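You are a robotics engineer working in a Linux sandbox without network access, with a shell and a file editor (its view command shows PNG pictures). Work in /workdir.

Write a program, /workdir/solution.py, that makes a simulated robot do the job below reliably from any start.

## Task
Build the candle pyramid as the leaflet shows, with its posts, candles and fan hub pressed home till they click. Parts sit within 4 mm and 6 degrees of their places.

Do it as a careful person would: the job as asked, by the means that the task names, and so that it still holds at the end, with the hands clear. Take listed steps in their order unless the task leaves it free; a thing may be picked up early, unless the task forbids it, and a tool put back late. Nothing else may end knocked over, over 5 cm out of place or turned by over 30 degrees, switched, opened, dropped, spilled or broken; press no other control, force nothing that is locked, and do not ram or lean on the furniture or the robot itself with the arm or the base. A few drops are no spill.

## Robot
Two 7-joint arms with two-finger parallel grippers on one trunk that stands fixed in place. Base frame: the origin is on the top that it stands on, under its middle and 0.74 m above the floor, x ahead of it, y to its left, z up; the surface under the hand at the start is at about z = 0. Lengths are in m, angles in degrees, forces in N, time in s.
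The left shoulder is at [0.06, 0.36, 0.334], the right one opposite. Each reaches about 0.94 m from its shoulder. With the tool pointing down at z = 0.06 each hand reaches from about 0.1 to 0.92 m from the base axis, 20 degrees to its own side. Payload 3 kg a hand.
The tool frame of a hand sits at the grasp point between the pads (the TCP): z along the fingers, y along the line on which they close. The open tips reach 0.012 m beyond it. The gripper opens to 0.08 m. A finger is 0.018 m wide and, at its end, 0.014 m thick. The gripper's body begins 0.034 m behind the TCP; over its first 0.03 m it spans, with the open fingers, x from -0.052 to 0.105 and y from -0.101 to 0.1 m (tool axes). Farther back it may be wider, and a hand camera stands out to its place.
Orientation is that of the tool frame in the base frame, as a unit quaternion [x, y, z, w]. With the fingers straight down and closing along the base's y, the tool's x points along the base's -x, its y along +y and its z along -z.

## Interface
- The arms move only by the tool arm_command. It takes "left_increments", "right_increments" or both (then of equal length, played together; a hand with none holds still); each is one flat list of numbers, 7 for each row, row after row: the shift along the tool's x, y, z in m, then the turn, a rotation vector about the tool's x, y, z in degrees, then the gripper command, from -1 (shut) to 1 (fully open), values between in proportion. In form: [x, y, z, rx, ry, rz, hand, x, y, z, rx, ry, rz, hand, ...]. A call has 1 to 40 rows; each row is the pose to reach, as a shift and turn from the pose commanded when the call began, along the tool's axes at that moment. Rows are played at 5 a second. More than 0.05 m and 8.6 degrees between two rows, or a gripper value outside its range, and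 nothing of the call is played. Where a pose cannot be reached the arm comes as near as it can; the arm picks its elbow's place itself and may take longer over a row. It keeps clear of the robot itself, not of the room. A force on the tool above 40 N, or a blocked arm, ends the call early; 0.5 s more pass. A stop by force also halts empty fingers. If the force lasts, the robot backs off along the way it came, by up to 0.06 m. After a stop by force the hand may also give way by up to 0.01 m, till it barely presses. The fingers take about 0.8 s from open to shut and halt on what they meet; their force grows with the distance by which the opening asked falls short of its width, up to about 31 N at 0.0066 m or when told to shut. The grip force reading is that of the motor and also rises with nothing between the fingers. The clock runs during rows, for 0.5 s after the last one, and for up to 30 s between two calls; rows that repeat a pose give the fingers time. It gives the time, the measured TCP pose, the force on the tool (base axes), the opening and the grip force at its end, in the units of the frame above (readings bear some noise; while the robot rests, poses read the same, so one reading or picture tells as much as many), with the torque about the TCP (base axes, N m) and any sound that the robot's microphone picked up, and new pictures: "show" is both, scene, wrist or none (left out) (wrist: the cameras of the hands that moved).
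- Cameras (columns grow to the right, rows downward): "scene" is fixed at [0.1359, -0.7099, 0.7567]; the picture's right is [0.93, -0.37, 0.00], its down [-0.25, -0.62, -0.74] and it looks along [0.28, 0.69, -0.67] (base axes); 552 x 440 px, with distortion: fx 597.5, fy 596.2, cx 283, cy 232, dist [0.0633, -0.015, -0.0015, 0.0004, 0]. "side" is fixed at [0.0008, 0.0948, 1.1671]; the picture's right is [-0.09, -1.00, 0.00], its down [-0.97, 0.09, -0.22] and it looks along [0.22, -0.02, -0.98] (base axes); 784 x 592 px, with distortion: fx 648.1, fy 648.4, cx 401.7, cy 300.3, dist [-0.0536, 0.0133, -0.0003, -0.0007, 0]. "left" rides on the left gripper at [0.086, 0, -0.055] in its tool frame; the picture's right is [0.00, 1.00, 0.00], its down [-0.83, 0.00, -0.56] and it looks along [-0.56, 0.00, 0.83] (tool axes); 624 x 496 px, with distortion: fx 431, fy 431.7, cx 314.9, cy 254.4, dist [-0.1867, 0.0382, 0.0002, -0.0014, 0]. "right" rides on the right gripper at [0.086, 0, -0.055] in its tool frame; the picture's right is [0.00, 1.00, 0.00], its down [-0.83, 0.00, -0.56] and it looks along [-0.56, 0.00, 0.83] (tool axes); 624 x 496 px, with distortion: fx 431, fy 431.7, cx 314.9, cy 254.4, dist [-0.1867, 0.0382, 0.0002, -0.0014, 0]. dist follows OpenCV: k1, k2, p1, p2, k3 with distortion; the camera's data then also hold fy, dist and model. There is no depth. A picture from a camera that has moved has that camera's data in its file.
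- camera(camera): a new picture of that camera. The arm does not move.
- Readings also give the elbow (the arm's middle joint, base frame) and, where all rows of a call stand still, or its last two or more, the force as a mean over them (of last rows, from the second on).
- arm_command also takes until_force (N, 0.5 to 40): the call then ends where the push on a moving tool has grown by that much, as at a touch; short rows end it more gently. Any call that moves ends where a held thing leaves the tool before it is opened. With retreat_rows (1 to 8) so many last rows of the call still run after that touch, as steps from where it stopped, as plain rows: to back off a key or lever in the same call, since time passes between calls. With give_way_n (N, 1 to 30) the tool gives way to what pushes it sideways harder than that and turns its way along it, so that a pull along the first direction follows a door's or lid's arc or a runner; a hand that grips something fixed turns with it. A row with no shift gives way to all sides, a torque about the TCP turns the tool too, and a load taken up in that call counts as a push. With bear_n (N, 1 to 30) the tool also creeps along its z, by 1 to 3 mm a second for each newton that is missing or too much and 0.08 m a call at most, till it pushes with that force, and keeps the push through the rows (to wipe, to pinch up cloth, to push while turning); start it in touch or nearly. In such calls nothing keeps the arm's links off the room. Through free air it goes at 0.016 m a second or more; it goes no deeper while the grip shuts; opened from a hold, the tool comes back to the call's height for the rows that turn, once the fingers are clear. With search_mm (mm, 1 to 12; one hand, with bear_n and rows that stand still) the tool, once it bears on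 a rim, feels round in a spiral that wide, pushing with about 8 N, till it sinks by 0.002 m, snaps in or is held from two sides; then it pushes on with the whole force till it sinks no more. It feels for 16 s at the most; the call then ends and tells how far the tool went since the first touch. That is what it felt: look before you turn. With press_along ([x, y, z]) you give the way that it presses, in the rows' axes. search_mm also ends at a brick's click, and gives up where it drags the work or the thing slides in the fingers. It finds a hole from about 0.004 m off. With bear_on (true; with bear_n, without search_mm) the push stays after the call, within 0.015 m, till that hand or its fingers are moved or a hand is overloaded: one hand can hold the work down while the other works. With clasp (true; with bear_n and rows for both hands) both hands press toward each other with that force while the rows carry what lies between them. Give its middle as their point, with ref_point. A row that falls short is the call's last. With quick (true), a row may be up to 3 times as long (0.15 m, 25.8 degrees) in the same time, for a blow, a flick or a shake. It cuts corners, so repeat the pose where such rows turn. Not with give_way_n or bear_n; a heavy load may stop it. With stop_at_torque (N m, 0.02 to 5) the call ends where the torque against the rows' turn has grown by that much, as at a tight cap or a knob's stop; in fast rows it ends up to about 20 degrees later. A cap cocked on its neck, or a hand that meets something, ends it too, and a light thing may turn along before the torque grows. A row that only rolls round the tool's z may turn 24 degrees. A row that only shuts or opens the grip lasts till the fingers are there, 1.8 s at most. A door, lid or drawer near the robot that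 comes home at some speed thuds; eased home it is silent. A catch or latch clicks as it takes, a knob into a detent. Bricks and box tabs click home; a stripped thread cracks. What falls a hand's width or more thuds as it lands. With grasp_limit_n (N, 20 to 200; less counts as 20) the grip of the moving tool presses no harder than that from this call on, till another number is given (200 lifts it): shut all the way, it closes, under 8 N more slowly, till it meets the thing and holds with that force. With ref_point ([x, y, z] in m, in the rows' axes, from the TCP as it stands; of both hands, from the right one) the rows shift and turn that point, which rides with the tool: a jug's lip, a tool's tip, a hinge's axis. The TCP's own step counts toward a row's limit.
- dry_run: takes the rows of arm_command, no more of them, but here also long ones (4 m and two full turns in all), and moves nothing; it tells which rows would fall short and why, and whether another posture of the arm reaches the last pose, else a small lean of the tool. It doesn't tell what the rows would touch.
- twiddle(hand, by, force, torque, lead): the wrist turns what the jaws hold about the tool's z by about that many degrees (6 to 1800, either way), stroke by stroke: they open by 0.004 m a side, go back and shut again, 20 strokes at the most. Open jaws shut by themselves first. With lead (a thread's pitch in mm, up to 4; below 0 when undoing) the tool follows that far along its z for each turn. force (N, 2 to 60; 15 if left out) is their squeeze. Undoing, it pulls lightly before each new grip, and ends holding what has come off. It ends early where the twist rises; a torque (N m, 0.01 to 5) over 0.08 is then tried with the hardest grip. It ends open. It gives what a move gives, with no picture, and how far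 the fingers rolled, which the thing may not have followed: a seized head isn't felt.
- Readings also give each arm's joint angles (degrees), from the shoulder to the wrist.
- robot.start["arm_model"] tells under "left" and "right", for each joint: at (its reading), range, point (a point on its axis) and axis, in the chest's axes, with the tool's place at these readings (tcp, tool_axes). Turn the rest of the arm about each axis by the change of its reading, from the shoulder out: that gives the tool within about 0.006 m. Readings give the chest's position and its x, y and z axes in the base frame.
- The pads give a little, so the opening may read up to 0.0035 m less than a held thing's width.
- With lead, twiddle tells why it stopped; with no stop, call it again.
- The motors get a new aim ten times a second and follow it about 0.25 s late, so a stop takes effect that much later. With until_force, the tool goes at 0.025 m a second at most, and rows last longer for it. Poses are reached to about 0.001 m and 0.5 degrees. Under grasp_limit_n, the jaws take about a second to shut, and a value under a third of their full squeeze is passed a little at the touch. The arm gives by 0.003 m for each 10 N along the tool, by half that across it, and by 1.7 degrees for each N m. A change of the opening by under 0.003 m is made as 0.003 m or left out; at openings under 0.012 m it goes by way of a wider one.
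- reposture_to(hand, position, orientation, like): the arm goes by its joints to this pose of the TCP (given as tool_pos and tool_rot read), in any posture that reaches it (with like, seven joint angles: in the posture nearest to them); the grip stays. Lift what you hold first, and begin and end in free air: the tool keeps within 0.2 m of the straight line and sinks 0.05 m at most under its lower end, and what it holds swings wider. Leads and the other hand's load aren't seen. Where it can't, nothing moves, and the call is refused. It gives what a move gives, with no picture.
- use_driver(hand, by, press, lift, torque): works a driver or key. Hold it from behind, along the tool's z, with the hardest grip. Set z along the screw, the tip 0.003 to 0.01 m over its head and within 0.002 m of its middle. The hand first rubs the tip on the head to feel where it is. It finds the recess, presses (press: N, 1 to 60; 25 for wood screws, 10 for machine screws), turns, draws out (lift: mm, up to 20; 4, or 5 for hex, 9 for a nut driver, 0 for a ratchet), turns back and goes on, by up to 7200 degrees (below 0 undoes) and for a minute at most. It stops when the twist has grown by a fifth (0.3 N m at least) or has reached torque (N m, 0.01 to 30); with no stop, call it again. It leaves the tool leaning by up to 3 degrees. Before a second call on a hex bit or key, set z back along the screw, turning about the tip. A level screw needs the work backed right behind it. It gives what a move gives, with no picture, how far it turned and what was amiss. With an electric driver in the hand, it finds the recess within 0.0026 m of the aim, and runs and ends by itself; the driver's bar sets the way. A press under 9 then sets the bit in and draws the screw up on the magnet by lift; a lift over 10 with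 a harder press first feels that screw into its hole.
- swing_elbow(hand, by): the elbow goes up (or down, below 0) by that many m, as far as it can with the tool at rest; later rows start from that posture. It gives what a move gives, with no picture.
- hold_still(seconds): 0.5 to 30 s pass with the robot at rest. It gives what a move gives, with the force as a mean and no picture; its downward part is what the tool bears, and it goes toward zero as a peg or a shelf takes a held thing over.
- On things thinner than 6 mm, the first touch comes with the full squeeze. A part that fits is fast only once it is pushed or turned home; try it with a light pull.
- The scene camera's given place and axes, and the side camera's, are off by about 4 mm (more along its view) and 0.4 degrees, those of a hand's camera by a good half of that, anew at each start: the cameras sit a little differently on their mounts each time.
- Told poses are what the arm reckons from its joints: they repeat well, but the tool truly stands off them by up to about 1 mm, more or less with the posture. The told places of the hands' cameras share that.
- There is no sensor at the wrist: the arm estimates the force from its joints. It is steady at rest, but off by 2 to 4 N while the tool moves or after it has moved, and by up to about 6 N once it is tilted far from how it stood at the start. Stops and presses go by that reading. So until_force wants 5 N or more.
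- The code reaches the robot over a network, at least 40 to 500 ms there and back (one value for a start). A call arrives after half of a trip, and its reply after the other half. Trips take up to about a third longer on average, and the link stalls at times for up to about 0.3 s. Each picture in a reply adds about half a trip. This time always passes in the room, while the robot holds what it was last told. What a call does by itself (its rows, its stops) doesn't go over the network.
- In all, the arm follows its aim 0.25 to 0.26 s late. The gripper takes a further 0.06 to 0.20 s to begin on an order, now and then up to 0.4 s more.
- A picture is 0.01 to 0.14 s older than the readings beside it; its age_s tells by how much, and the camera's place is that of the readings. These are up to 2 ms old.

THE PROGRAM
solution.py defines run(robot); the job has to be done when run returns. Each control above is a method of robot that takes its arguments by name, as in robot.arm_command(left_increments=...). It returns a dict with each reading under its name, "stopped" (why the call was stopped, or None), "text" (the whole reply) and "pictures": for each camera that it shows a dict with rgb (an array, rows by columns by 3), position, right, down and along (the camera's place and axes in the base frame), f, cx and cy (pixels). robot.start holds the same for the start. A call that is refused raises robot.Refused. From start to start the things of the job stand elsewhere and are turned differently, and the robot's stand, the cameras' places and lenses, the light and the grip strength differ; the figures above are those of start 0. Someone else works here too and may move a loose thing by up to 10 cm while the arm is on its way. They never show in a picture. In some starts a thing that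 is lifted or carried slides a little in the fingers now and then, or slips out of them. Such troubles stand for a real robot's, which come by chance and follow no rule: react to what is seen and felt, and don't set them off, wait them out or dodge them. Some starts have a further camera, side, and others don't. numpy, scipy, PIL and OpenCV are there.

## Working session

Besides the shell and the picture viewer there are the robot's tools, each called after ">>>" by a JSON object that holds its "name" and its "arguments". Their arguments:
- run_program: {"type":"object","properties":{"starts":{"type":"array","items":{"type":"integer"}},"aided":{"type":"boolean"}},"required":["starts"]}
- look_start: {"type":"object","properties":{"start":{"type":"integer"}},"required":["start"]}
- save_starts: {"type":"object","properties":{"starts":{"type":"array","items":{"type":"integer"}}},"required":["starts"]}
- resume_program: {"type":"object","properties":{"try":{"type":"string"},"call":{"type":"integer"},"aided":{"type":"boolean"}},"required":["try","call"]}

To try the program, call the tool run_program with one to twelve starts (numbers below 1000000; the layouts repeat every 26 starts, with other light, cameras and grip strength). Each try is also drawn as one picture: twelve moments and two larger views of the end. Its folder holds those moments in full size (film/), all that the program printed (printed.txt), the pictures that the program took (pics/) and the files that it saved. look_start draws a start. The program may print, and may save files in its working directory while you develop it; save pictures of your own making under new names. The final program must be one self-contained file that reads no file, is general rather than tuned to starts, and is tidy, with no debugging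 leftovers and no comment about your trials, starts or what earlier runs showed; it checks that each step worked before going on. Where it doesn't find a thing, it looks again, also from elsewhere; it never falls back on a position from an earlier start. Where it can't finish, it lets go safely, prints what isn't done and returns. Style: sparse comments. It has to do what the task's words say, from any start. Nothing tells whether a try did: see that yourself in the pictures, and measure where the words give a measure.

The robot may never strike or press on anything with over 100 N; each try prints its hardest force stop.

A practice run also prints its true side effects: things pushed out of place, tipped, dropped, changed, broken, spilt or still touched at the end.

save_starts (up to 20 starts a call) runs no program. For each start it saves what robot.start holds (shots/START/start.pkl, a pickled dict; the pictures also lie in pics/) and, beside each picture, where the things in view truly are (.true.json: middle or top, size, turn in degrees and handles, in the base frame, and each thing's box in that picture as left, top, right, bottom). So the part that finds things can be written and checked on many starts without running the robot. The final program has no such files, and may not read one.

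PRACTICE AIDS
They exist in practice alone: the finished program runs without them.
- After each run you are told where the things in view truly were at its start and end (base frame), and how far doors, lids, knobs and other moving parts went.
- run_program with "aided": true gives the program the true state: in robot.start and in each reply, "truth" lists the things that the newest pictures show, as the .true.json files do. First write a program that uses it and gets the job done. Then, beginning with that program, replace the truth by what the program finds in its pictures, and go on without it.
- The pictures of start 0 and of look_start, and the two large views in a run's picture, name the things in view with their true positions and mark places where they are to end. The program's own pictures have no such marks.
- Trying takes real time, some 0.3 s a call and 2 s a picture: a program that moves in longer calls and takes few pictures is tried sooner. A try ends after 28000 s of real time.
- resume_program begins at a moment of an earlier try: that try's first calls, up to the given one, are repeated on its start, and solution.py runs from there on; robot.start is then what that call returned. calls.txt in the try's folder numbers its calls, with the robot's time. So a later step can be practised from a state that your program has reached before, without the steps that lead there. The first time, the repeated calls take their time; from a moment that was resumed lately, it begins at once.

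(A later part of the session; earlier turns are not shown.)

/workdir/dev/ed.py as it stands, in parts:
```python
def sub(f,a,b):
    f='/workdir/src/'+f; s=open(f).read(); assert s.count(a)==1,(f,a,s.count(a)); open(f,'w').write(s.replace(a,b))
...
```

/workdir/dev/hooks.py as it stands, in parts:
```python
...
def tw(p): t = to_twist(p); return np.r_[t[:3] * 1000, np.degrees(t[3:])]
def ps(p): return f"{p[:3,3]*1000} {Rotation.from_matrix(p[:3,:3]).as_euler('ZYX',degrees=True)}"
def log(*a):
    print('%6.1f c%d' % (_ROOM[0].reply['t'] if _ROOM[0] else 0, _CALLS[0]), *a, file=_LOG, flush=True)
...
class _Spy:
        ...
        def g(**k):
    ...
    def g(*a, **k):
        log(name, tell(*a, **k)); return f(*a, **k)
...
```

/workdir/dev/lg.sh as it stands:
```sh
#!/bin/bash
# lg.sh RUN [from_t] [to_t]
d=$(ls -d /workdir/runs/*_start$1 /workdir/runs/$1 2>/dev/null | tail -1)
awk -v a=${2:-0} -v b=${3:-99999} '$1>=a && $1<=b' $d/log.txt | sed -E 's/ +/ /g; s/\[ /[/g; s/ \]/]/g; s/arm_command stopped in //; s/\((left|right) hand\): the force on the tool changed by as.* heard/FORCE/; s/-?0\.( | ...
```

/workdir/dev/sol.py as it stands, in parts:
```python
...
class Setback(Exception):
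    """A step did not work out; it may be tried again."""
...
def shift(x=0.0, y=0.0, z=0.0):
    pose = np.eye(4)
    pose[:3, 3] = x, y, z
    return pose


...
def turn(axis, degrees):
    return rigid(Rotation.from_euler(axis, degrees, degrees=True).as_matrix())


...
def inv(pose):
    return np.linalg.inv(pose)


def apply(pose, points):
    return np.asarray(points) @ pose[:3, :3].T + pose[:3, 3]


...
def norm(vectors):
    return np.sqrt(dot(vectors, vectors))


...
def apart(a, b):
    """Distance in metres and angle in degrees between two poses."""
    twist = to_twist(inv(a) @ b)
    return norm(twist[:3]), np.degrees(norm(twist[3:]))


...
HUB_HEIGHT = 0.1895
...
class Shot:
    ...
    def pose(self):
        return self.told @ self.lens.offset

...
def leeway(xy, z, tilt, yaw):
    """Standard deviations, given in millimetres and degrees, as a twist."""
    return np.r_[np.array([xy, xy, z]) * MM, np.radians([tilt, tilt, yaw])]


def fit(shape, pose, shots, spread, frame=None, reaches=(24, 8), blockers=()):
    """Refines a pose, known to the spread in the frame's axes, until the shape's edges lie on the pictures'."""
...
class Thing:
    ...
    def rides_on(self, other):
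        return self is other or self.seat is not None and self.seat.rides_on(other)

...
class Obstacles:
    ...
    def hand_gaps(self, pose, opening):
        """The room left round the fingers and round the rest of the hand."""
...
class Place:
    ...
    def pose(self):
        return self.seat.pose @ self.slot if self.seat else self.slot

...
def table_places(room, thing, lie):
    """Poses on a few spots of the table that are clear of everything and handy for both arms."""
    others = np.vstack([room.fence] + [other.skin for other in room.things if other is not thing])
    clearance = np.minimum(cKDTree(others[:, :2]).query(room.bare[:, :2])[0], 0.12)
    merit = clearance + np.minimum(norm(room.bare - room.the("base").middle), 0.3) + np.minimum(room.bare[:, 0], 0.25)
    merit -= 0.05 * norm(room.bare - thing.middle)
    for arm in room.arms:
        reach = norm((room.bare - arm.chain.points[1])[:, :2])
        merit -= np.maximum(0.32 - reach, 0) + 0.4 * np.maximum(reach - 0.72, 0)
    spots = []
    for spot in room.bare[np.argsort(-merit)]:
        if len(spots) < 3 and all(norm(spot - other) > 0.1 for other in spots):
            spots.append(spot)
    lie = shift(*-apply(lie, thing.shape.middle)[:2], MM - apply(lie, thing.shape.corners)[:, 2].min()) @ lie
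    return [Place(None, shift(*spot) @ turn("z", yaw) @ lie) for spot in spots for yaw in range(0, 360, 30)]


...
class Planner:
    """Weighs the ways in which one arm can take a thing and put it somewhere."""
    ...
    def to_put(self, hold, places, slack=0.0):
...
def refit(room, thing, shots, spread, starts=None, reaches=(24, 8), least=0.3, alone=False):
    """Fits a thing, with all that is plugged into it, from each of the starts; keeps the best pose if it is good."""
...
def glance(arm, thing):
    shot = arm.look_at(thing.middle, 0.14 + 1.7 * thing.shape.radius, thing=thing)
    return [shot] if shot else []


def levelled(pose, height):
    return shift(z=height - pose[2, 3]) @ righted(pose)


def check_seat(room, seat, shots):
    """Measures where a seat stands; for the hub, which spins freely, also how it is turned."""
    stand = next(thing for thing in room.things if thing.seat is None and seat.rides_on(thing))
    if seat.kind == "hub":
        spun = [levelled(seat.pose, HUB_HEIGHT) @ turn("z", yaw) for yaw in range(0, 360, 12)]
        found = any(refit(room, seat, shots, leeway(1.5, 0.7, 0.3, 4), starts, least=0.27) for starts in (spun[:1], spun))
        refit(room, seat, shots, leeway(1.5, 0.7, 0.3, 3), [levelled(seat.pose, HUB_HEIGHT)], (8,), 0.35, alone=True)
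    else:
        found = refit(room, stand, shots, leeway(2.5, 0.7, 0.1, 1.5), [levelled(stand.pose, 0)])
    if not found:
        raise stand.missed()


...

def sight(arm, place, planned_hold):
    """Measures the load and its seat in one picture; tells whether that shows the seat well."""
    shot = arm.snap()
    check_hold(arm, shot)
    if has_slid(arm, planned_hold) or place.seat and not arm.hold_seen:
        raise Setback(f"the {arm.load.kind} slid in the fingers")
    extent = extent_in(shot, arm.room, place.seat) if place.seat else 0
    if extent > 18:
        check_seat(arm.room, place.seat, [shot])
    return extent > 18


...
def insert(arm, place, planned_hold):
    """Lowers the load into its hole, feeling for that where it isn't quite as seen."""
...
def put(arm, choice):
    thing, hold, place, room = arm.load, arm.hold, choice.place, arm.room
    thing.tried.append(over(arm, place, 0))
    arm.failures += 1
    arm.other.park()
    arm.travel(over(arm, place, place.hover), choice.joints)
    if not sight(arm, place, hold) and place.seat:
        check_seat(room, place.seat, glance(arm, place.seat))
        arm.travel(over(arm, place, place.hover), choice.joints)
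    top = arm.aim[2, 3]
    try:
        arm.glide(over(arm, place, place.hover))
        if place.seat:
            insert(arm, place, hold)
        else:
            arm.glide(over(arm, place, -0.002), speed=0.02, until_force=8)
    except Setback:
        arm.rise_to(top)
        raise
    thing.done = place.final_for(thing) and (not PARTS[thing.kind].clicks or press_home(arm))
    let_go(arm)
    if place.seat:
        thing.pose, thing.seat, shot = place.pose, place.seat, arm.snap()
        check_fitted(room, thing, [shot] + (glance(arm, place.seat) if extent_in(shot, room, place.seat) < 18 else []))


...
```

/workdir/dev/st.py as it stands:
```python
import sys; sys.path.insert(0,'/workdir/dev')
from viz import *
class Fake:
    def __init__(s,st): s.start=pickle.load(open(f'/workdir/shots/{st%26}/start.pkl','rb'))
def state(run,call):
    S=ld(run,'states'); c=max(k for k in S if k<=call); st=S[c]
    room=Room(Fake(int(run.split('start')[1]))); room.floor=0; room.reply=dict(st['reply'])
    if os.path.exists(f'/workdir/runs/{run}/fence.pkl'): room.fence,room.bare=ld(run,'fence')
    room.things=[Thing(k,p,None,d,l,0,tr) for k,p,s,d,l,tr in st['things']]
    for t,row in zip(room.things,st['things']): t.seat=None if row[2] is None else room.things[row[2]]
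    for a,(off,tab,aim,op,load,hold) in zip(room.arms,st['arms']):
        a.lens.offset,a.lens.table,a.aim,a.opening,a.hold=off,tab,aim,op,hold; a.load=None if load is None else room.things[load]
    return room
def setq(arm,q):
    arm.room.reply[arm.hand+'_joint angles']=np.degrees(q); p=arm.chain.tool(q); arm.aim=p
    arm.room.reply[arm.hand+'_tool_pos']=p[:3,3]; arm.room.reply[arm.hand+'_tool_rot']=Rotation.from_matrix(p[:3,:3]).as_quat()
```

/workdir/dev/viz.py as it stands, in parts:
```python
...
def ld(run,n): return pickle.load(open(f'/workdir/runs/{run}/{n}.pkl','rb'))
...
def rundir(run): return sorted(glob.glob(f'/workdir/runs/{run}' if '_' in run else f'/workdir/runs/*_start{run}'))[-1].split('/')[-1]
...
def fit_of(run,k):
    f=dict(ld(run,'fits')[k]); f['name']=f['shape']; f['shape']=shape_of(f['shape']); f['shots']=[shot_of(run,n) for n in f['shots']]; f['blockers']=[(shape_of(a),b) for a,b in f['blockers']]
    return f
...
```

```bash
cd /workdir; python - <<'E'
import numpy as np
rows=[l.split() for f in '12' for l in open(f'/tmp/sp{f}.txt')]
D=np.array([[float(r[3]),float(r[5]),float(r[6])]+list(map(float,r[8:14]))+list(map(float,r[15:21])) for r in rows])
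n,d,ns,q,e=D[:,0],D[:,1],D[:,2],D[:,3:9],D[:,9:]
for lo,hi in((0,.13),(.13,.15),(.15,.175),(.175,.21),(.21,.26),(.26,1)):
    m=(d>lo)&(d<=hi)
    if m.any(): print(lo,hi,m.sum(),'q0',np.percentile(q[m,0],[0,5,50]).round(2),'dq',np.percentile((q[:,1:].max(1)-q[:,0])[m],[5,50,95,100]).round(2),'de',np.percentile((e[:,1:].max(1)-e[:,0])[m],[5,50,95,100]).round())
for r,x in zip(rows,e[:,1:].max(1)-e[:,0]):
    if x>12: print(*r)
print()
for r,k,x in zip(rows,n,d):
    if k==5 and x>.17: print(*r)
E
bash dev/lg.sh 036_start241 790 930 | grep -v "snap\|genexpr" | cut -c1-150
```

```text
0 0.13 41 q0 [0.26 0.28 0.43] dq [-0.1  -0.01  0.13  0.15] de [-65. -16.   8.  61.]
0.13 0.15 15 q0 [0.28 0.29 0.3 ] dq [-0.03  0.06  0.14  0.16] de [-26.   6.  12.  13.]
0.15 0.175 98 q0 [0.25 0.3  0.48] dq [-0.13 -0.01  0.08  0.11] de [-80. -12.  14.  57.]
0.175 0.21 65 q0 [0.32 0.34 0.5 ] dq [-0.16 -0.04  0.12  0.16] de [-69. -35.  20.  52.]
0.21 0.26 23 q0 [0.33 0.49 0.62] dq [-0.22 -0.08 -0.    0.31] de [-77. -41.  -2. 143.]
0.26 1 12 q0 [0.52 0.52 0.55] dq [-0.    0.01  0.02  0.03] de [-4. 10. 42. 55.]
036_start241 192 n 4 d 0.104 1 q 0.26 0.22 0.21 0.28 0.21 0.23 e 5 -21 -22 21 -28 -11 1.2s
036_start241 222 n 6 d 0.326 2 q 0.56 0.56 0.57 0.56 0.56 0.57 e 540 548 553 535 544 563 3.6s
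029_start233 125 n 2 d 0.154 1 q 0.29 0.24 0.38 0.19 0.29 0.25 e 9 -1 25 -14 8 -1 0.8s
029_start233 151 n 4 d 0.156 1 q 0.25 0.31 0.31 0.23 0.25 0.22 e 1 20 19 -5 1 -7 1.0s
028_start196 108 n 2 d 0.198 1 q 0.60 0.28 0.28 0.63 0.28 0.28 e 181 19 19 199 19 18 1.0s
028_start196 156 n 5 d 0.113 1 q 0.27 0.36 0.29 0.29 0.28 0.30 e 16 77 31 32 24 33 1.3s
028_start196 163 n 6 d 0.159 1 q 0.37 0.39 0.38 0.38 0.32 0.36 e 121 134 135 129 74 106 1.6s
028_start196 166 n 6 d 0.327 2 q 0.55 0.55 0.55 0.55 0.54 0.57 e 522 516 514 522 514 549 3.3s
029_start216 171 n 6 d 0.197 1 q 0.39 0.38 0.38 0.41 0.40 0.42 e 154 137 136 171 158 177 1.8s
029_start216 174 n 6 d 0.332 2 q 0.56 0.57 0.54 0.55 0.55 0.55 e 540 557 511 529 532 521 3.0s
029_start210 106 n 2 d 0.195 1 q 0.59 0.27 0.28 0.62 0.28 0.27 e 179 11 16 199 18 15 1.0s
029_start210 132 n 4 d 0.193 1 q 0.45 0.32 0.22 0.47 0.33 0.21 e 164 59 -25 178 60 -32 1.5s
029_start210 156 n 6 d 0.195 1 q 0.38 0.40 0.38 0.40 0.42 0.40 e 136 157 143 157 188 164 2.0s
036_start237 221 n 6 d 0.152 1 q 0.37 0.39 0.41 0.37 0.41 0.35 e 115 140 165 119 157 105 1.5s
036_start237 224 n 6 d 0.323 2 q 0.55 0.56 0.56 0.54 0.56 0.57 e 529 550 554 524 549 560 3.3s
036_start243 150 n 4 d 0.153 1 q 0.37 0.28 0.21 0.25 0.30 0.48 e 35 8 -10 -1 15 55 1.3s
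029_start219 171 n 3 d 0.239 1 q 0.33 0.33 0.58 0.42 0.33 0.64 e 36 39 139 56 39 179 1.0s
029_start219 184 n 3 d 0.146 1 q 0.28 0.17 0.38 0.23 0.24 0.39 e 9 -21 22 -7 -2 19 1.1s
029_start219 216 n 6 d 0.177 1 q 0.43 0.45 0.46 0.41 0.42 0.44 e 192 212 226 175 183 204 2.2s
029_start226 191 n 6 d 0.156 1 q 0.36 0.34 0.37 0.41 0.38 0.34 e 110 89 124 167 130 88 1.6s
029_start226 194 n 6 d 0.327 2 q 0.56 0.58 0.57 0.54 0.59 0.54 e 554 595 565 520 609 522 3.0s

036_start241 214 n 5 d 0.239 1 q 0.55 0.43 0.42 0.43 0.46 0.42 e 190 119 98 108 139 107 1.7s
029_start233 162 n 5 d 0.194 1 q 0.34 0.29 0.32 0.30 0.26 0.26 e 90 44 68 51 6 9 1.7s
028_start196 146 n 5 d 0.171 1 q 0.50 0.40 0.41 0.39 0.36 0.40 e 227 135 131 123 94 125 1.5s
029_start216 156 n 5 d 0.195 1 q 0.42 0.33 0.36 0.38 0.30 0.34 e 157 78 102 121 44 87 1.8s
029_start216 163 n 5 d 0.242 1 q 0.49 0.36 0.35 0.39 0.39 0.40 e 136 67 55 70 87 93 1.4s
029_start210 151 n 5 d 0.243 1 q 0.62 0.49 0.47 0.44 0.50 0.54 e 189 118 112 84 137 161 1.2s
029_start224 150 n 5 d 0.196 1 q 0.32 0.30 0.30 0.26 0.30 0.28 e 65 49 42 7 51 24 1.6s
029_start224 175 n 5 d 0.177 1 q 0.43 0.34 0.34 0.31 0.35 0.38 e 155 70 81 59 86 104 1.4s
036_start237 203 n 5 d 0.193 1 q 0.39 0.35 0.35 0.33 0.35 0.34 e 138 90 90 75 89 82 1.6s
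036_start243 152 n 5 d 0.190 1 q 0.42 0.29 0.28 0.34 0.34 0.39 e 160 41 28 88 91 134 1.8s
029_start219 211 n 5 d 0.180 1 q 0.43 0.44 0.39 0.35 0.39 0.42 e 183 165 124 101 126 158 1.9s
029_start218 151 n 5 d 0.199 1 q 0.43 0.34 0.38 0.36 0.30 0.33 e 167 86 121 102 47 72 1.5s
029_start218 158 n 5 d 0.184 1 q 0.48 0.44 0.42 0.41 0.41 0.42 e 214 161 148 155 139 153 1.5s
029_start226 179 n 5 d 0.191 1 q 0.40 0.28 0.33 0.32 0.25 0.32 e 139 26 77 65 -3 67 1.5s
029_start231 146 n 5 d 0.199 1 q 0.34 0.25 0.30 0.31 0.29 0.30 e 85 -2 46 59 44 52 1.4s
029_start231 157 n 5 d 0.171 1 q 0.40 0.34 0.35 0.32 0.34 0.29 e 131 71 86 70 80 35 1.4s
 812.8 c300 f95 inspect vane [79, 80] q0.68 d [-0.2 1.3 -1.3 1.7 -0.1 -0.3] -> [415.1 -152.2 10.8] [-119. 10.7 -29.7]
 812.8 c300 take TAKE vane right cost 1.2 grasp [7.2 -2.1 16.7] [0 0 -162.2] open 28 to hub
 818.8 c303 f96 check_there vane [81] q0.73 d [-0.3 0.2 -0.8 0.1 -0.1 -0.2] -> [415.1 -151.8 10.1] [-119.1 10.4 -29.6]
 828.0 c308 f97 hold vane [82] q0.66 d [0.7 1. -2.7 1.2 -2.8 -0.6] -> pad [0.2 0.1 5.] pitch 2.8 roll -1.2 w 11.4
 828.0 c308 put PUT vane cost 1.7 [372.4 -7. 208.4] [4.5 0.1 -0.2]
 835.7 c311 f98 hold vane [83] q0.54 d [1.2 -0.8 -1.7 -1.6 1.8 0.3] -> pad [0.8 0.1 6.8] pitch 1.0 roll 0.3 w 11.2
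 835.7 c311 f100 check_seat hub [83] q0.79 d [-0.3 -0.4 0.3 -0.1 -0.1 0.6] -> [351.1 -8.3 189.4] [124.5 0 0]
 842.3 c314 f101 hold vane [84] q0.58 d [1. -0.3 -0.3 -0.4 0.2 0] -> pad [0.7 0 6.7] pitch 0.8 roll 0.7 w 11.2
 842.3 c314 f103 check_seat hub [84] q0.69 d [0 0.1 -0.1 -0.1 0 0.4] -> [351.4 -8.2 189.4] [124.4 0.2 0.1]
 842.3 c315 ! row 8 FORCE None F [0.9, 0.5, 2.3] z 0.2385
 847.2 c315 off [0.3 0 10.4 -0.2 0 0] F [0.9 0.5 2.3] w 11.2
 849.7 c318 f104 hold vane [85] q0.55 d [0.8 -0.4 0.1 -0.2 0.5 0] -> pad [0.8 0 6.3] pitch 0.4 roll 0.7 w 11.2
 849.7 c318 f106 check_seat hub [85] q0.65 d [0 0.1 -0.1 -0.1 0 0.6] -> [351.4 -7.6 189.4] [124.5 0.3 0.1]
 849.7 c319 ! row 8 FORCE None F [-0.5, 0.8, 2.6] z 0.2384
 854.5 c319 off [-0.5 -0.2 10.7 0.5 0.1 -0.1] F [-0.5 0.8 2.6] w 11.2
 856.9 c322 f107 hold vane [86] q0.55 d [1.3 -0.2 -0.6 0 -0.3 0.1] -> pad [0.8 0 6.5] pitch 0.7 roll 0.7 w 11.2
 856.9 c322 f109 check_seat hub [86] q0.65 d [0.1 0.1 -0.1 -0.2 0 0.6] -> [351.7 -7.1 189.4] [125. 0.2 0.1]
 856.9 c323 ! row 9 FORCE None F [0.5, 0.9, 1.5] z 0.2384
 861.8 c323 off [-0.8 1.7 10.4 -0.1 -0.4 0] F [0.5 0.9 1.5] w 11.2
 864.2 c326 f110 hold vane [87] q0.55 d [0.9 -0.4 -0.3 -0.2 0.3 0.1] -> pad [0.8 0 6.4] pitch 0.5 roll 0.7 w 11.2
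 864.2 c326 f112 check_seat hub [87] q0.66 d [0.1 0.1 -0.1 -0.1 0 0.6] -> [351.5 -7.3 189.3] [125.6 0.3 0.2]
 864.2 c327 ! row 8 FORCE None F [-0.6, 0.6, 1.1] z 0.2384
 868.9 c327 off [1.2 0.9 10.8 0 0.1 -0.1] F [-0.6 0.6 1.1] w 11.2
 871.1 c330 f113 hold vane [88] q0.55 d [0.8 0.1 -0.8 -0.1 0.1 0] -> pad [0.9 0 6.4] pitch 0.6 roll 0.7 w 11.2
 871.1 c330 f115 check_seat hub [88] q0.67 d [0.1 0.1 -0.1 -0.2 0 0.6] -> [351.4 -6.9 189.3] [126. 0.3 0.2]
 871.1 c331 ! row 9 FORCE None F [0.4, 1.2, 1.3] z 0.2384
 876.1 c331 off [1.4 -1.2 10.7 0 0.1 0] F [0.4 1.2 1.3] w 11.2
 878.3 c334 f116 hold vane [89] q0.57 d [0.9 0 -0.5 0 -0.2 0] -> pad [0.8 0 6.7] pitch 0.9 roll 0.6 w 11.2
 878.3 c334 f118 check_seat hub [89] q0.65 d [0 0 -0.1 -0.2 0 0.6] -> [351.6 -6.9 189.3] [126.4 0.3 0.2]
 878.3 c335 ! row 9 FORCE None F [0.7, -0.5, 2.9] z 0.2385
 883.3 c335 off [-0.4 -1.7 10.5 -0.2 -0.2 0.1] F [0.7 -0.5 2.9] w 11.2
 885.5 c338 f119 hold vane [90] q0.56 d [0.6 -0.6 0 -0.3 0.5 0] -> pad [0.7 0 6.5] pitch 0.6 roll 0.8 w 11.2
 885.5 c338 f121 check_seat hub [90] q0.65 d [0 0.1 -0.1 -0.1 0 0.6] -> [351.5 -7.1 189.5] [126.6 0.3 0.2]
 885.5 c339 ! row 9 FORCE None F [0.5, 0.9, 2.0] z 0.2368
 890.4 c339 off [-2.5 0.7 8.9 0.2 0.2 -0.1] F [0.5 0.9 2.] w 11.2
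 892.8 c342 f122 hold vane [91] q0.56 d [1. -0.4 -0.3 -0.1 0 0] -> pad [0.8 0 6.5] pitch 0.6 roll 0.8 w 11.2
 892.8 c342 f124 check_seat hub [91] q0.66 d [0.1 0.1 -0.1 -0.2 0 0.6] -> [351.9 -7.2 189.3] [127.6 0.3 0.2]
 892.8 c343 ! row 8 FORCE None F [-1.0, 0.0, 2.2] z 0.2375
 897.5 c343 off [-1.8 0 9.8 0.1 0 0] F [-1. 0 2.2] w 11.2
 899.9 c346 f125 hold vane [92] q0.57 d [0.8 -0.1 -0.2 0 0.1 0] -> pad [0.9 0 6.4] pitch 0.6 roll 0.6 w 11.2
 899.9 c346 f127 check_seat hub [92] q0.67 d [0.1 0.1 -0.1 -0.2 0 0.6] -> [351.9 -7.3 189.2] [128.4 0.2 0.1]
 899.9 c347 ! row 10 FORCE None F [1.0, 0.8, 1.2] z 0.2364
 904.9 c347 off [-2.9 0.1 8.8 0.2 0 0.1] F [1. 0.8 1.2] w 11.2
 907.3 c350 f128 hold vane [93] q0.55 d [0.8 -0.4 -0.3 0 0.1 0] -> pad [0.9 0 6.3] pitch 0.6 roll 0.6 w 11.2
 907.3 c350 f130 check_seat hub [93] q0.62 d [0.1 0.1 -0.1 -0.2 0 0.7] -> [352.1 -7.1 189.3] [128.7 0.2 0.1]
 907.3 c351 ! row 9 FORCE None F [-0.2, 0.3, 1.5] z 0.2366
 912.2 c351 off [-2.5 -1.2 9. -0.3 0.2 0.3] F [-0.2 0.3 1.5] w 11.2
 914.7 c354 f131 hold vane [94] q0.56 d [0.6 -0.5 -0.8 -0.1 -0.2 0] -> pad [0.8 0 6.5] pitch 0.8 roll 0.7 w 11.2
 914.7 c354 f133 check_seat hub [94] q0.66 d [0.1 0.1 -0.1 -0.2 0 0.7] -> [352.2 -7.7 189.2] [128.7 0.1 0.1]
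 914.7 c355 ! row 9 FORCE None F [0.1, 1.7, 0.6] z 0.2366
 919.7 c355 off [-3.4 -0.9 8.8 -0.1 0 -0.2] F [0.1 1.7 0.6] w 11.2
 921.0 c356 SETBACK the vane did not go in
 923.0 c357 put PUT vane cost 1.7 [343.9 -29.1 207.3] [-111.3 -0.1 0]
 927.6 c359 f134 hold vane [95] q0.51 d [0.2 0.9 -0.9 0 -0.4 0] -> pad [0.7 0 6.8] pitch 1.1 roll 0.6 w 11.2
 927.6 c359 f136 check_seat hub [95] q0.71 d [0 0 0 0 0 0] -> [351.9 -7.4 189.3] [128.2 0 0]
```

```bash
cd /workdir; bash dev/lg.sh 036_start241 921 975 | grep -v "snap\|genexpr" | cut -c1-150; echo; bash dev/lg.sh 036_start237 1100 1290 | grep "off\|hold\|SETB\|put\|take" | cut -c1-150; echo; for f in runs/0{28,29,36}_*/log.txt; do awk '/ put PUT/{if(k)printf "%s%d ",substr(k,1,1),n; k=$5;n=0} / off /{n++} END{print ""}' $f; done
```

```text
 921.0 c356 SETBACK the vane did not go in
 923.0 c357 put PUT vane cost 1.7 [343.9 -29.1 207.3] [-111.3 -0.1 0]
 927.6 c359 f134 hold vane [95] q0.51 d [0.2 0.9 -0.9 0 -0.4 0] -> pad [0.7 0 6.8] pitch 1.1 roll 0.6 w 11.2
 927.6 c359 f136 check_seat hub [95] q0.71 d [0 0 0 0 0 0] -> [351.9 -7.4 189.3] [128.2 0 0]
 934.0 c362 f137 hold vane [96] q0.54 d [0.1 0.7 0.1 -0.1 0.1 0.1] -> pad [1. 0 6.5] pitch 0.9 roll 0.7 w 11.2
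 934.0 c362 f139 check_seat hub [96] q0.64 d [0 0 0 0 0 0] -> [351.9 -7.1 189.4] [128.4 0 0.1]
 934.0 c363 ! row 8 FORCE None F [0.7, 0.1, -0.7] z 0.2388
 938.7 c363 off [0.3 0.1 10.8 -0.1 0.2 0] F [0.7 0.1 -0.7] w 11.2
 940.9 c366 f140 hold vane [97] q0.53 d [-0.3 1.1 -0.5 0 -0.1 0] -> pad [0.9 0 6.6] pitch 0.9 roll 0.8 w 11.2
 940.9 c366 f142 check_seat hub [97] q0.66 d [0 0 0 0 0 0] -> [351.9 -6.9 189.4] [128.5 0 0.1]
 946.3 c367 off [-1. -0.5 0 0.1 -0.3 -0.1] F [-0.4 -0.3 3.1] w 11.2
 950.1 c370 f144 check_seat hub [98] q0.71 d [0 0.1 0.1 0.4 0.2 -0.1] -> [351. -8. 189.3] [128.6 0 0.1]
 950.1 c370 f145 check_fitted vane [98] q0.62 d [0.2 0 -0.4 0.1 1.4 0.2] -> [342.5 -29.6 207.] [-111.2 1.2 0.1]
 950.1 c370 take TAKE vane right cost 1.6 grasp [7.2 0 17.] [0 0 180] open 24 to hub
 972.0 c374 f146 check_there holder [99] q0.63 d [-0.2 1.1 -0.6 -0.3 0 -0.1] -> [385.9 -274.7 0.5] [-0.1 0 -0.4]
 972.0 c374 f147 check_there vane [99] q0.64 d [-0.5 0 0.1 0.1 -0.1 0] -> [385.9 -292.1 24.6] [-90.1 1.6 0]

1130.0 c442 take TAKE vane right cost 2.6 grasp [8. -2.1 16.6] [4.7 14.3 -161.5] open 28 to hub
1147.3 c451 f142 hold vane [125] q0.58 d [0.7 0.4 0.7 -1.5 -2.2 -0.1] -> pad [-0.5 0.1 2.4] pitch 17.3 roll 1.5 w 11.6
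1147.3 c451 put PUT vane cost 0.8 [424.6 11.8 207.9] [-7.1 0 -0.2]
1152.7 c454 f143 hold vane [126] q0.56 d [0.5 -0.3 -0.7 1.6 2.5 -0.5] -> pad [0.3 0.2 3.1] pitch 14.8 roll -0.1 w 11.2
1162.3 c460 f146 hold vane [128] q0.64 d [0.9 -0.6 0.1 -0.5 0.1 0.2] -> pad [1. 0.1 2.6] pitch 14.6 roll 0.5 w 11.2
1166.8 c461 off [0.6 0 10 -0.3 0.2 -0.1] F [0.2 -1.1 1.1] w 11.2
1168.9 c464 f149 hold vane [129] q0.65 d [0.3 -0.7 -0.1 0 0 0] -> pad [1. 0.1 2.6] pitch 14.6 roll 0.6 w 11.2
1173.2 c465 off [-0.3 -0.3 10.2 0.3 -0.1 0.3] F [-0.7 -0.6 0.5] w 11.2
1175.2 c468 f152 hold vane [130] q0.64 d [0.2 -0.5 -0.2 0.1 0 0] -> pad [1. 0.1 2.6] pitch 14.6 roll 0.6 w 11.2
1179.3 c469 off [-0.3 1. 10.4 -0.3 -0.2 -0.2] F [0.1 -0.7 0.1] w 11.2
1181.3 c472 f155 hold vane [131] q0.58 d [-1. -0.6 -0.8 0.1 -0.1 0] -> pad [-0.1 0.1 3.4] pitch 14.7 roll 0.5 w 11.2
1185.2 c473 off [0.8 -1.5 12.1 0.3 0.1 0] F [0.3 -0.5 1.] w 11.2
1187.0 c476 f158 hold vane [132] q0.62 d [1.6 -0.9 0.3 0.1 0.1 0] -> pad [1. 0.1 2.6] pitch 14.6 roll 0.6 w 11.2
1191.4 c477 off [-0.1 0.8 10.5 -0.3 0.2 -0.3] F [0.1 -0.7 1.8] w 11.2
1193.4 c480 f161 hold vane [133] q0.65 d [0.3 -0.7 -0.2 0.1 -0.1 0] -> pad [1. 0.1 2.6] pitch 14.6 roll 0.5 w 11.2
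1197.7 c481 off [-1. 0.6 10.5 0.4 -0.4 0.3] F [-0.4 0.5 1.1] w 11.2
1199.5 c484 f164 hold vane [134] q0.65 d [0.1 -0.8 -0.4 -0.1 0 0] -> pad [1. 0.1 2.6] pitch 14.6 roll 0.6 w 11.2
1203.8 c485 off [2. 0.8 10.2 -0.3 0.1 -0.3] F [-1.4 -0.5 1.9] w 11.2
1205.9 c488 f167 hold vane [135] q0.65 d [0.2 -0.5 -0.2 0 0 0] -> pad [1. 0.1 2.6] pitch 14.6 roll 0.6 w 11.2
1209.4 c489 off [-1.8 -1.2 12.7 0.3 0.3 0.4] F [-0.9 -1. 0.6] w 11.2
1211.2 c492 f170 hold vane [136] q0.65 d [0.4 -0.6 -0.3 0.2 0.1 -0.1] -> pad [1. 0.1 2.6] pitch 14.6 roll 0.5 w 11.2
1215.3 c493 off [1.1 1. 10.4 -0.1 -0.2 0.1] F [-0.6 0.4 0.7] w 11.2
1217.3 c496 f173 hold vane [137] q0.66 d [0.3 -0.8 0 0.1 0 0] -> pad [1. 0.1 2.6] pitch 14.6 roll 0.5 w 11.2
1221.5 c497 off [2. -0.4 9.7 -0.2 0 -0.4] F [-1. 1.3 -0.2] w 11.2
1223.5 c500 f176 hold vane [138] q0.64 d [0.2 -0.8 -0.2 0 0.1 -0.1] -> pad [1. 0.1 2.6] pitch 14.6 roll 0.5 w 11.2
1227.7 c501 off [0.7 3.3 12.5 0.3 0.2 0.2] F [-0.7 0.1 0.6] w 11.2
1228.6 c502 SETBACK the vane did not go in
1230.3 c503 put PUT vane cost 0.8 [389. -7.5 207.3] [-121.9 0 0]
1236.4 c506 f179 hold vane [139] q0.66 d [0.6 1.4 -0.5 0.1 -0.1 -0.2] -> pad [1.1 0.1 2.6] pitch 14.6 roll 0.3 w 11.2
1246.5 c512 f182 hold vane [141] q0.65 d [0.6 0.3 -0.2 0 -0.1 -0.1] -> pad [1. 0.1 2.7] pitch 14.6 roll 0.3 w 11.2
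1250.8 c513 off [-0.3 0.1 8.6 0.1 0.2 0.3] F [-1.1 0.6 0.7] w 11.2
1252.8 c516 f185 hold vane [142] q0.63 d [1. 0.4 -0.1 -0.1 0 0] -> pad [1. 0.1 2.7] pitch 14.7 roll 0.4 w 11.2
1256.9 c517 off [1.2 -0.6 11.7 -0.4 -0.1 0] F [-1. 0.9 -0.6] w 11.2
1258.8 c520 f188 hold vane [143] q0.64 d [0.3 0.2 -0.4 0 0.1 0] -> pad [1. 0.1 2.7] pitch 14.6 roll 0.4 w 11.2
1263.7 c521 off [-0.3 1.2 7.9 0.6 0.1 0.1] F [-0.5 -0.6 -1.1] w 11.2
1266.0 c522 off [0.2 0.8 1.1 -0.6 0.1 -0.2] F [0.1 -1.9 2.] w 11.2

t1 p1 p1 p1 b1 c1 c1 c1 h1 v1 v1 v1 v1 v1 
t1 p1 p1 p1 b1 c1 c1 c2 h1 v1 v1 v1 v1 v1 
t0 t1 p1 p1 p1 b1 c1 c1 c3 h1 v1 v1 v0 v1 v7 v1 
t1 p1 p1 p1 b1 c1 c1 c1 h1 v1 v1 v1 v1 v1 
v0 t1 p1 p1 p1 b0 b0 b1 c1 c2 c1 h1 v0 v0 v0 v1 v1 v1 v0 v1 v1 
v0 v0 v0 v0 t1 p1 p1 p1 b0 b1 c4 c1 c1 h1 v0 v0 v1 v1 v0 v0 v0 v0 v1 v1 v1 v0 
t1 p1 p1 p1 b1 c1 c1 c1 h6 v1 v1 v1 v1 v1 v11 v11 v0 
v0 t2 p1 p1 p1 b1 c1 c1 c1 h3 v0 v0 v0 v1 v1 v1 v1 v0 v11 
t1 p1 p1 p1 b1 c1 c1 c4 h1 v2 v1 v1 v1 v1 
t1 p1 p1 p1 b1 c1 c1 c1 h2 v1 v1 v1 v1 v1 
v0 t1 p1 p1 p1 b1 c3 c1 c1 h1 v0 v0 v0 v1 v1 v1 v1 v1 
v0 v0 t1 p1 p1 p1 b1 c1 c1 c1 h1 v1 v1 v0 v1 v1 v1 
v0 t1 p1 p1 p1 b1 c4 c1 c1 h1 v0 v1 v3 v2 v6 v0 v0 v3 v1 
t1 p1 p1 p1 b1 c1 c1 c3 h0 h1 v1 v2 v1 v1 v1 v0 v0 
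v0 t1 p1 p1 p1 b0 b1 c4 c4 c2 h1 v1 v1 v1 v9 v1 
t1 p1 p1 p1 b1 c1 c1 c1 h1 v1 v1 v1 v1 
v0 v0 t1 p1 p1 p1 b1 c1 c1 c1 h1 v1 v1 v1 v1 v1 v0 
h0 v0 t1 p1 p1 p1 b1 c1 c3 c1 h1 v1 v0 v1 v1 v1 v3 
v0 t1 p1 p1 p1 b0 b0 b0 b1 c1 c1 c3 h3 v1 v1 v1 v11 v4 v1 
t1 p1 p1 p1 b1 c1 c1 c2 h1 v1 v11 v2 v1 v2 v0 v0 v0 v2 v1 
t1 p1 p1 p1 b1 c4 c3 c1 h1 v1 v1 v1 v1 v1 
```

```bash
cd /workdir/dev; python - <<'E'
from st import *
room=state('036_start237',66)
arm=room.arms[0]; th=arm.load; pose=arm.aim@arm.hold
P=table_places(room,th,pose)
print([p.slot[:3,3].round(2) for p in P[::12]], ps(arm.aim))
pl=Planner(arm,th)
for p in P[::3]:
    tool=p.pose@inv(arm.hold)
    print(tool[:3,3].round(2), round(norm(apply(tool,(0,0,-.21))-arm.chain.points[1]),2), np.round(pl.round_place.hand_gaps(tool,arm.width),4), pl.to_put(arm.hold,[p]).cost)
E
```

```text
[array([ 0.7 , -0.29,  0.01]), array([ 0.66, -0.41,  0.01]), array([ 0.41, -0.54,  0.01])] [ 185.5 -180.4   65.4] ypr [-73.31  -7.26 177.54]
[ 0.68 -0.25  0.02] 0.86 [0.   0.03] inf
[ 0.68 -0.25  0.02] 0.86 [0.   0.03] inf
[ 0.69 -0.25  0.02] 0.9 [0.   0.03] inf
[ 0.68 -0.25  0.02] 0.9 [0.   0.03] inf
[ 0.64 -0.38  0.02] 0.92 [0.   0.03] inf
[ 0.64 -0.38  0.02] 0.93 [0.   0.03] inf
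[ 0.64 -0.37  0.02] 0.97 [0.   0.03] inf
[ 0.64 -0.37  0.02] 0.96 [0.   0.03] inf
[ 0.38 -0.5   0.02] 0.9 [0. 0.] inf
[ 0.39 -0.51  0.02] 0.92 [0. 0.] inf
[ 0.39 -0.5   0.02] 0.95 [0.   0.03] inf
[ 0.39 -0.5   0.02] 0.94 [0.   0.01] inf
```

```bash
cd /workdir/dev && python - <<'E'
from ed import *
sub('i_plan.py','''np.maximum(0.32 - reach, 0) + 0.4 * np.maximum(reach - 0.72, 0)''','''np.maximum(0.32 - reach, 0) + (3 if arm.load is thing else 0.4) * np.maximum(reach - 0.72, 0)''')
sub('j_see.py','''def check_seat(room, seat, shots):
    """Measures where a seat stands; for the hub, which spins freely, also how it is turned."""
    stand = next(thing for thing in room.things if thing.seat is None and seat.rides_on(thing))
    if seat.kind == "hub":
        spun = [levelled(seat.pose, HUB_HEIGHT) @ turn("z", yaw) for yaw in range(0, 360, 12)]
        found = any(refit(room, seat, shots, leeway(1.5, 0.7, 0.3, 4), starts, least=0.27) for starts in (spun[:1], spun))
        refit(room, seat, shots, leeway(1.5, 0.7, 0.3, 3), [levelled(seat.pose, HUB_HEIGHT)], (8,), 0.35, alone=True)
    else:
''','''def refit_fan(room, hub, shots, spin):
    """Fits the hub, which may have spun by up to so many degrees; a far turn has to fit clearly better than a near one."""
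    shape, blockers, start = room.compound(hub), room.blockers(hub), levelled(hub.pose, HUB_HEIGHT)
    for step in (60, 12):
        fits = [fit(shape, start @ turn("z", yaw), shots, leeway(1.5, 0.7, 0.3, 4), shift(*start[:3, 3]), (24, 8), blockers)
                for yaw in range(-180, 180, step) if abs(yaw) <= spin]
        best = max(fits, key=lambda found: (found.quality > 0.19, found.evidence + 30 * (apart(found.pose, start)[1] < 30)))
        if best.quality > 0.27:
            break
    if best.quality > 0.19:
        room.move(hub, best.pose)
        refit(room, hub, shots, leeway(1.5, 0.7, 0.3, 3), [levelled(hub.pose, HUB_HEIGHT)], (8,), 0.35, alone=True)
    return best.quality > 0.19


def check_seat(room, seat, shots, spin=24):
    """Measures where a seat stands; for the hub, which spins freely, also how it is turned."""
    stand = next(thing for thing in room.things if thing.seat is None and seat.rides_on(thing))
    if seat.kind == "hub":
        found = refit_fan(room, seat, shots, spin)
    else:
''')
sub('k_work.py','''def sight(arm, place, planned_hold):
    """Measures the load and its seat in one picture; tells whether that shows the seat well."""
''','''def check_place(room, place, shots, spin):
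    before = place.pose
    check_seat(room, place.seat, shots, spin)
    if np.greater(apart(before, place.pose), (0.012, 15)).any():
        raise Setback(f"the {place.seat.kind} has moved")


def sight(arm, place, planned_hold, spin=24):
    """Measures the load and its seat in one picture; tells whether that shows the seat well."""
''')
sub('k_work.py','''        check_seat(arm.room, place.seat, [shot])
''','''        check_place(arm.room, place, [shot], spin)
''')
sub('k_work.py','''    if not sight(arm, place, hold) and place.seat:
        check_seat(room, place.seat, glance(arm, place.seat))
''','''    if not sight(arm, place, hold, spin=180) and place.seat:
        check_place(room, place, glance(arm, place.seat), spin=180)
''')
E
cd /workdir; grep -n "check_seat" src/*.py; grep -n "def apart" -A5 src/a_geom.py
cat >> dev/hooks.py <<'E'
_refit_fan = refit_fan
def refit_fan(room, hub, shots, spin):
    before = hub.pose; r = _refit_fan(room, hub, shots, spin); log('  FAN', spin, r, [s.n for s in shots], tw(inv(before) @ hub.pose)); return r
E
python build.py; python dev/lint.py
cat > dev/t_spin2.py <<'E'
import sys,time; sys.path.insert(0,'/workdir/dev')
from viz import *
import sol
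rng=np.random.default_rng(1)
class R:
    def __init__(s,g): s.g=g; s.things=[]
    def compound(s,h): return s.g['shape']
    def blockers(s,h): return s.g['blockers']
    def move(s,h,p): h.pose=p
refit_fan.__globals__['refit']=lambda *a,**k:True
for r in sys.argv[1:]:
    run=rundir(r); F=ld(run,'fits'); last=None
    for i,f in enumerate(F):
        if f['who']=='<genexpr>' and f['kind']=='hub' and f['shots']!=last and f['q']>0.22:
            last=f['shots']; g=fit_of(run,i); d=norm(g['shots'][0].eye-g['pose'][:3,3])
            n=len(f['shape'])-1 if isinstance(f['shape'],list) else 0
            if n==6 or (d<0.17 and f['q']>0.31): continue
            o=[]
            for off,spin in (((0,180),(60,180),(rng.uniform(-180,180),180)) if d>0.17 else ((0,24),(14,24))):
                h=Thing('hub',g['pose']@turn('z',off)); ok=refit_fan(R(g),h,g['shots'],spin)
                o.append('%4.0f->%s'%(off,'%4.0f'%tw(inv(f['out'])@h.pose)[5] if ok else 'none'))
            print(r,i,'n',n,'d %.3f q %.2f'%(d,f['q']),*o,flush=True)
        elif f['who']=='<genexpr>': last=f['shots']
E
export OMP_NUM_THREADS=1 OPENBLAS_NUM_THREADS=1
(timeout 330 python dev/t_spin2.py 036_start241 029_start233 028_start196 029_start216 029_start210 > /tmp/sp1.txt 2>&1 &
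timeout 330 python dev/t_spin2.py 036_start237 036_start243 029_start219 029_start218 029_start226 > /tmp/sp2.txt 2>&1; wait); cat /tmp/sp?.txt | sed 's/_start/_/'
```

```text
src/j_see.py:148:def check_seat(room, seat, shots, spin=24):
src/j_see.py:161:    check_seat(room, thing.seat, shots)
src/k_work.py:100:    check_seat(room, place.seat, shots, spin)
71:def apart(a, b):
72-    """Distance in metres and angle in degrees between two poses."""
73-    twist = to_twist(inv(a) @ b)
74-    return norm(twist[:3]), np.degrees(norm(twist[3:]))
75-
76-
unused ['run'] long []
036_241 87 n 0 d 0.194 q 0.75    0->  -0   60->  60    4->   1
036_241 92 n 1 d 0.193 q 0.65    0->   0   60->   0  162-> 180
036_241 99 n 1 d 0.199 q 0.49    0->   0   60->   0 -128->  -0
036_241 135 n 1 d 0.200 q 0.58    0->  -0   60->-180  162->-180
036_241 143 n 2 d 0.198 q 0.59    0->  -0   60-> 180  -68-> 180
036_241 152 n 2 d 0.196 q 0.42    0->  -0   60->  -0  -28->  -0
036_241 157 n 3 d 0.194 q 0.43    0->   0   60->   0  118->  -0
036_241 164 n 3 d 0.173 q 0.51    0->  -0   60->  -0  -33->   0
036_241 172 n 4 d 0.170 q 0.49    0->  -0   60->-180   18->  -0
036_241 189 n 4 d 0.104 q 0.28    0->  -0   14->  -0
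036_241 192 n 4 d 0.104 q 0.26    0->  -0   14->   1
036_241 205 n 4 d 0.104 q 0.29    0->   0   14->   0
036_241 214 n 5 d 0.239 q 0.55    0->  -0   60->  -0 -170->   0
029_233 97 n 0 d 0.173 q 0.81    0->  -0   60->  60   91-> 120
029_233 122 n 2 d 0.241 q 0.69    0->   0   60->   0   14->   0
029_233 125 n 2 d 0.154 q 0.29    0->  -0   14->   0
029_233 127 n 3 d 0.191 q 0.42    0->  -0   60->  -0  -61->  -0
029_233 148 n 4 d 0.240 q 0.56    0->   0   60->   0  104-> 121
029_233 151 n 4 d 0.156 q 0.25    0->  -2   14->  -2
029_233 162 n 5 d 0.194 q 0.34    0->  -0   60->  -0  -71->  -0
028_196 91 n 0 d 0.201 q 0.78    0->  -0   60->  60  -17->  -1
028_196 96 n 1 d 0.197 q 0.65    0->  -0   60->   0 -132->  -0
028_196 103 n 1 d 0.199 q 0.76    0->  -0   60->-180  -35-> -13
028_196 108 n 2 d 0.198 q 0.60    0->   0   60-> 180 -107-> 180
028_196 120 n 3 d 0.171 q 0.52    0->   0   60->   0  -86->   0
028_196 129 n 3 d 0.173 q 0.52    0->  -0   60->  -0   90->  -0
028_196 134 n 4 d 0.171 q 0.51    0->   0   60->   0  -79->   0
028_196 141 n 4 d 0.172 q 0.49    0->  -0   60->  -0   -5->  -0
028_196 146 n 5 d 0.171 q 0.50    0->   0   60->  -0  173->   0
028_196 156 n 5 d 0.113 q 0.27    0->   0   14->   0
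029_216 101 n 0 d 0.204 q 0.80    0->   0   60->  60  166-> 179
029_216 106 n 1 d 0.201 q 0.66    0->  -0   60->  -0   81->  -0
029_216 115 n 1 d 0.203 q 0.66    0->  -0   60->  -0   15-> 121
029_216 120 n 2 d 0.202 q 0.58    0->  -0   60->  -0  -80->   0
029_216 127 n 2 d 0.201 q 0.54    0->   0   60->  60 -122->  -0
029_216 132 n 3 d 0.200 q 0.50    0->   0   60->   0  169->  -0
029_216 139 n 3 d 0.177 q 0.54    0->  -0   60->  -0    6->   0
029_216 144 n 4 d 0.171 q 0.50    0->   0   60->   0 -138->  -0
029_216 151 n 4 d 0.244 q 0.64    0->   0   60->   0   44->  60
029_216 156 n 5 d 0.195 q 0.42    0->  -0   60->  -0  100->  -0
029_216 163 n 5 d 0.242 q 0.49    0->   0   60->   0   41->   0
029_210 89 n 0 d 0.196 q 0.81    0->  -0   60->  60  150-> 120
029_210 94 n 1 d 0.196 q 0.65    0->   0   60->   0 -166->   1
029_210 101 n 1 d 0.197 q 0.76    0->   0   60->   0   10->   2
029_210 106 n 2 d 0.195 q 0.59    0->   0   60->-180  -15->  -0
029_210 115 n 2 d 0.239 q 0.64    0->   0   60->   0 -158->-180
029_210 120 n 3 d 0.194 q 0.45    0->  -0   60->  -0   51->  -0
029_210 127 n 3 d 0.241 q 0.55    0->  -0   60->  -0  127->   0
029_210 132 n 4 d 0.193 q 0.45    0->   0   60-> 180   33-> 180
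029_210 151 n 5 d 0.243 q 0.62    0->  -0   60->  -0  -86-> -60
036_237 108 n 0 d 0.242 q 0.77    0->  -0   60->  60    4->   0
036_237 113 n 1 d 0.189 q 0.60    0->  -0   60->  -0  162->   1
036_237 120 n 1 d 0.196 q 0.76    0->  -0   60->  -0 -128->-121
036_237 125 n 2 d 0.194 q 0.59    0->   0   60-> 180  162-> 180
036_237 132 n 2 d 0.171 q 0.51    0->   0   60->   0  -68->  -0
036_237 144 n 3 d 0.242 q 0.64    0->   0   60->   0  -28->  -0
036_237 147 n 3 d 0.151 q 0.30    0->   0   14->   1
036_237 150 n 3 d 0.149 q 0.29    0->   0   14->   0
036_237 153 n 3 d 0.149 q 0.30    0->   0   14->   0
036_237 156 n 3 d 0.150 q 0.30    0->   0   14->   0
036_237 159 n 3 d 0.151 q 0.30    0->   0   14->   0
036_237 162 n 3 d 0.150 q 0.31    0->   0   14->  -0
036_237 165 n 3 d 0.150 q 0.30    0->  -0   14->   1
036_237 168 n 3 d 0.149 q 0.29    0->  -0   14->  -0
036_237 171 n 3 d 0.150 q 0.29    0->  -0   14->   1
036_237 177 n 3 d 0.150 q 0.29    0->   0   14->   1
036_237 180 n 3 d 0.241 q 0.60    0->   0   60->   0  118->  -0
036_237 191 n 4 d 0.189 q 0.43    0->   0   60->   0  -33->   0
036_237 198 n 4 d 0.243 q 0.63    0->   0   60->   0   18->  -0
036_237 203 n 5 d 0.193 q 0.39    0->   0   60->   0 -170->   0
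036_237 213 n 5 d 0.110 q 0.29    0->   0   14->   0
036_237 216 n 5 d 0.107 q 0.28    0->  -0   14->   0
036_237 219 n 5 d 0.106 q 0.28    0->   0   14->  -0
036_243 97 n 0 d 0.197 q 0.75    0->   0   60->  60   91-> 120
036_243 102 n 1 d 0.195 q 0.63    0->   0   60->   0   14->   0
036_243 111 n 1 d 0.197 q 0.66    0->  -0   60->  -0  -61->  -0
036_243 116 n 2 d 0.195 q 0.56    0->   0   60->   0  104->   0
036_243 123 n 2 d 0.240 q 0.64    0->   0   60->  -0  -71->  -0
036_243 128 n 3 d 0.192 q 0.49    0->   0   60->  -0  -17->  -0
036_243 135 n 3 d 0.240 q 0.60    0->   0   60->  -0 -132->  -0
036_243 140 n 4 d 0.195 q 0.45    0->   0   60->   0  -35->  -0
036_243 147 n 4 d 0.239 q 0.56    0->  -0   60->  60 -107->   0
036_243 152 n 5 d 0.190 q 0.42    0->  -0   60->  -0  -86-> -60
029_219 111 n 1 d 0.172 q 0.58    0->   0   60->   0   90->   0
029_219 129 n 2 d 0.191 q 0.53    0->  -0   60->  -0  -79->  -0
029_219 137 n 3 d 0.189 q 0.50    0->  -0   60->  -0   -5->  -0
029_219 144 n 3 d 0.239 q 0.63    0->  -0   60->  -0  173->  -0
029_219 147 n 3 d 0.151 q 0.25    0->   6   14->   6
029_219 171 n 3 d 0.239 q 0.33    0-> -60   60-> -60  166-> -60
029_219 184 n 3 d 0.146 q 0.28    0->  -0   14->   5
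029_219 187 n 3 d 0.146 q 0.29    0->  -0   14->   5
029_219 190 n 3 d 0.147 q 0.30    0->   0   14->   5
029_219 192 n 4 d 0.184 q 0.36    0->  -0   60->  -0   81-> 121
029_219 211 n 5 d 0.180 q 0.43    0->  -0   60->  60   15->   0
029_218 93 n 0 d 0.173 q 0.71    0->  -0   60->  60  -80-> -60
029_218 98 n 1 d 0.172 q 0.60    0->   0   60->  -0 -122->  -0
029_218 105 n 1 d 0.198 q 0.63    0->   0   60->   0  169->  -0
029_218 110 n 2 d 0.196 q 0.55    0->   0   60->   0    6->   0
029_218 122 n 2 d 0.172 q 0.54    0->   0   60->   0 -138->  -0
029_218 134 n 3 d 0.245 q 0.64    0->   0   60->   0   44->   0
029_218 139 n 4 d 0.200 q 0.43    0->  -0   60->   0  100->   0
029_218 146 n 4 d 0.244 q 0.62    0->   0   60->   0   41->   0
029_218 151 n 5 d 0.199 q 0.43    0->  -0   60->  -0  150->  -0
029_218 158 n 5 d 0.184 q 0.48    0->   0   60->  -0 -166->   0
029_226 102 n 0 d 0.194 q 0.73    0->   0   60->  60   10->   0
029_226 107 n 1 d 0.194 q 0.63    0->  -0   60->  -0  -15->  -0
029_226 114 n 1 d 0.193 q 0.63    0->   0   60->  -0 -158->   0
029_226 119 n 2 d 0.192 q 0.51    0->  -0   60->  -0   51->  -0
029_226 126 n 2 d 0.196 q 0.51    0->   0   60->  59  127->   0
029_226 131 n 3 d 0.194 q 0.51    0->  -0   60->  -0   33->   0
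029_226 138 n 3 d 0.170 q 0.56    0->  -0   60->  -0  -86->  -0
029_226 174 n 4 d 0.242 q 0.53    0->   0   60->   0  122->   0
029_226 179 n 5 d 0.191 q 0.40    0->   0   60->   0    3->   0
029_226 189 n 5 d 0.110 q 0.29    0->   0   14->  -0
```

```bash
cd /workdir/dev && python - <<'E'
from ed import *
sub('k_work.py','''    if not sight(arm, place, hold, spin=180) and place.seat:
''','''    seen = sight(arm, place, hold, spin=180)
    if place.seat and (not seen or place.seat.kind == "hub" and arm.failures > 1):
''')
E
cd /workdir; python build.py; python dev/lint.py; python build.py dev/hooks.py; df -h /workdir | tail -1
```

```text
unused ['run'] long []
/dev/vda        252G   12G   70G  15% /
```

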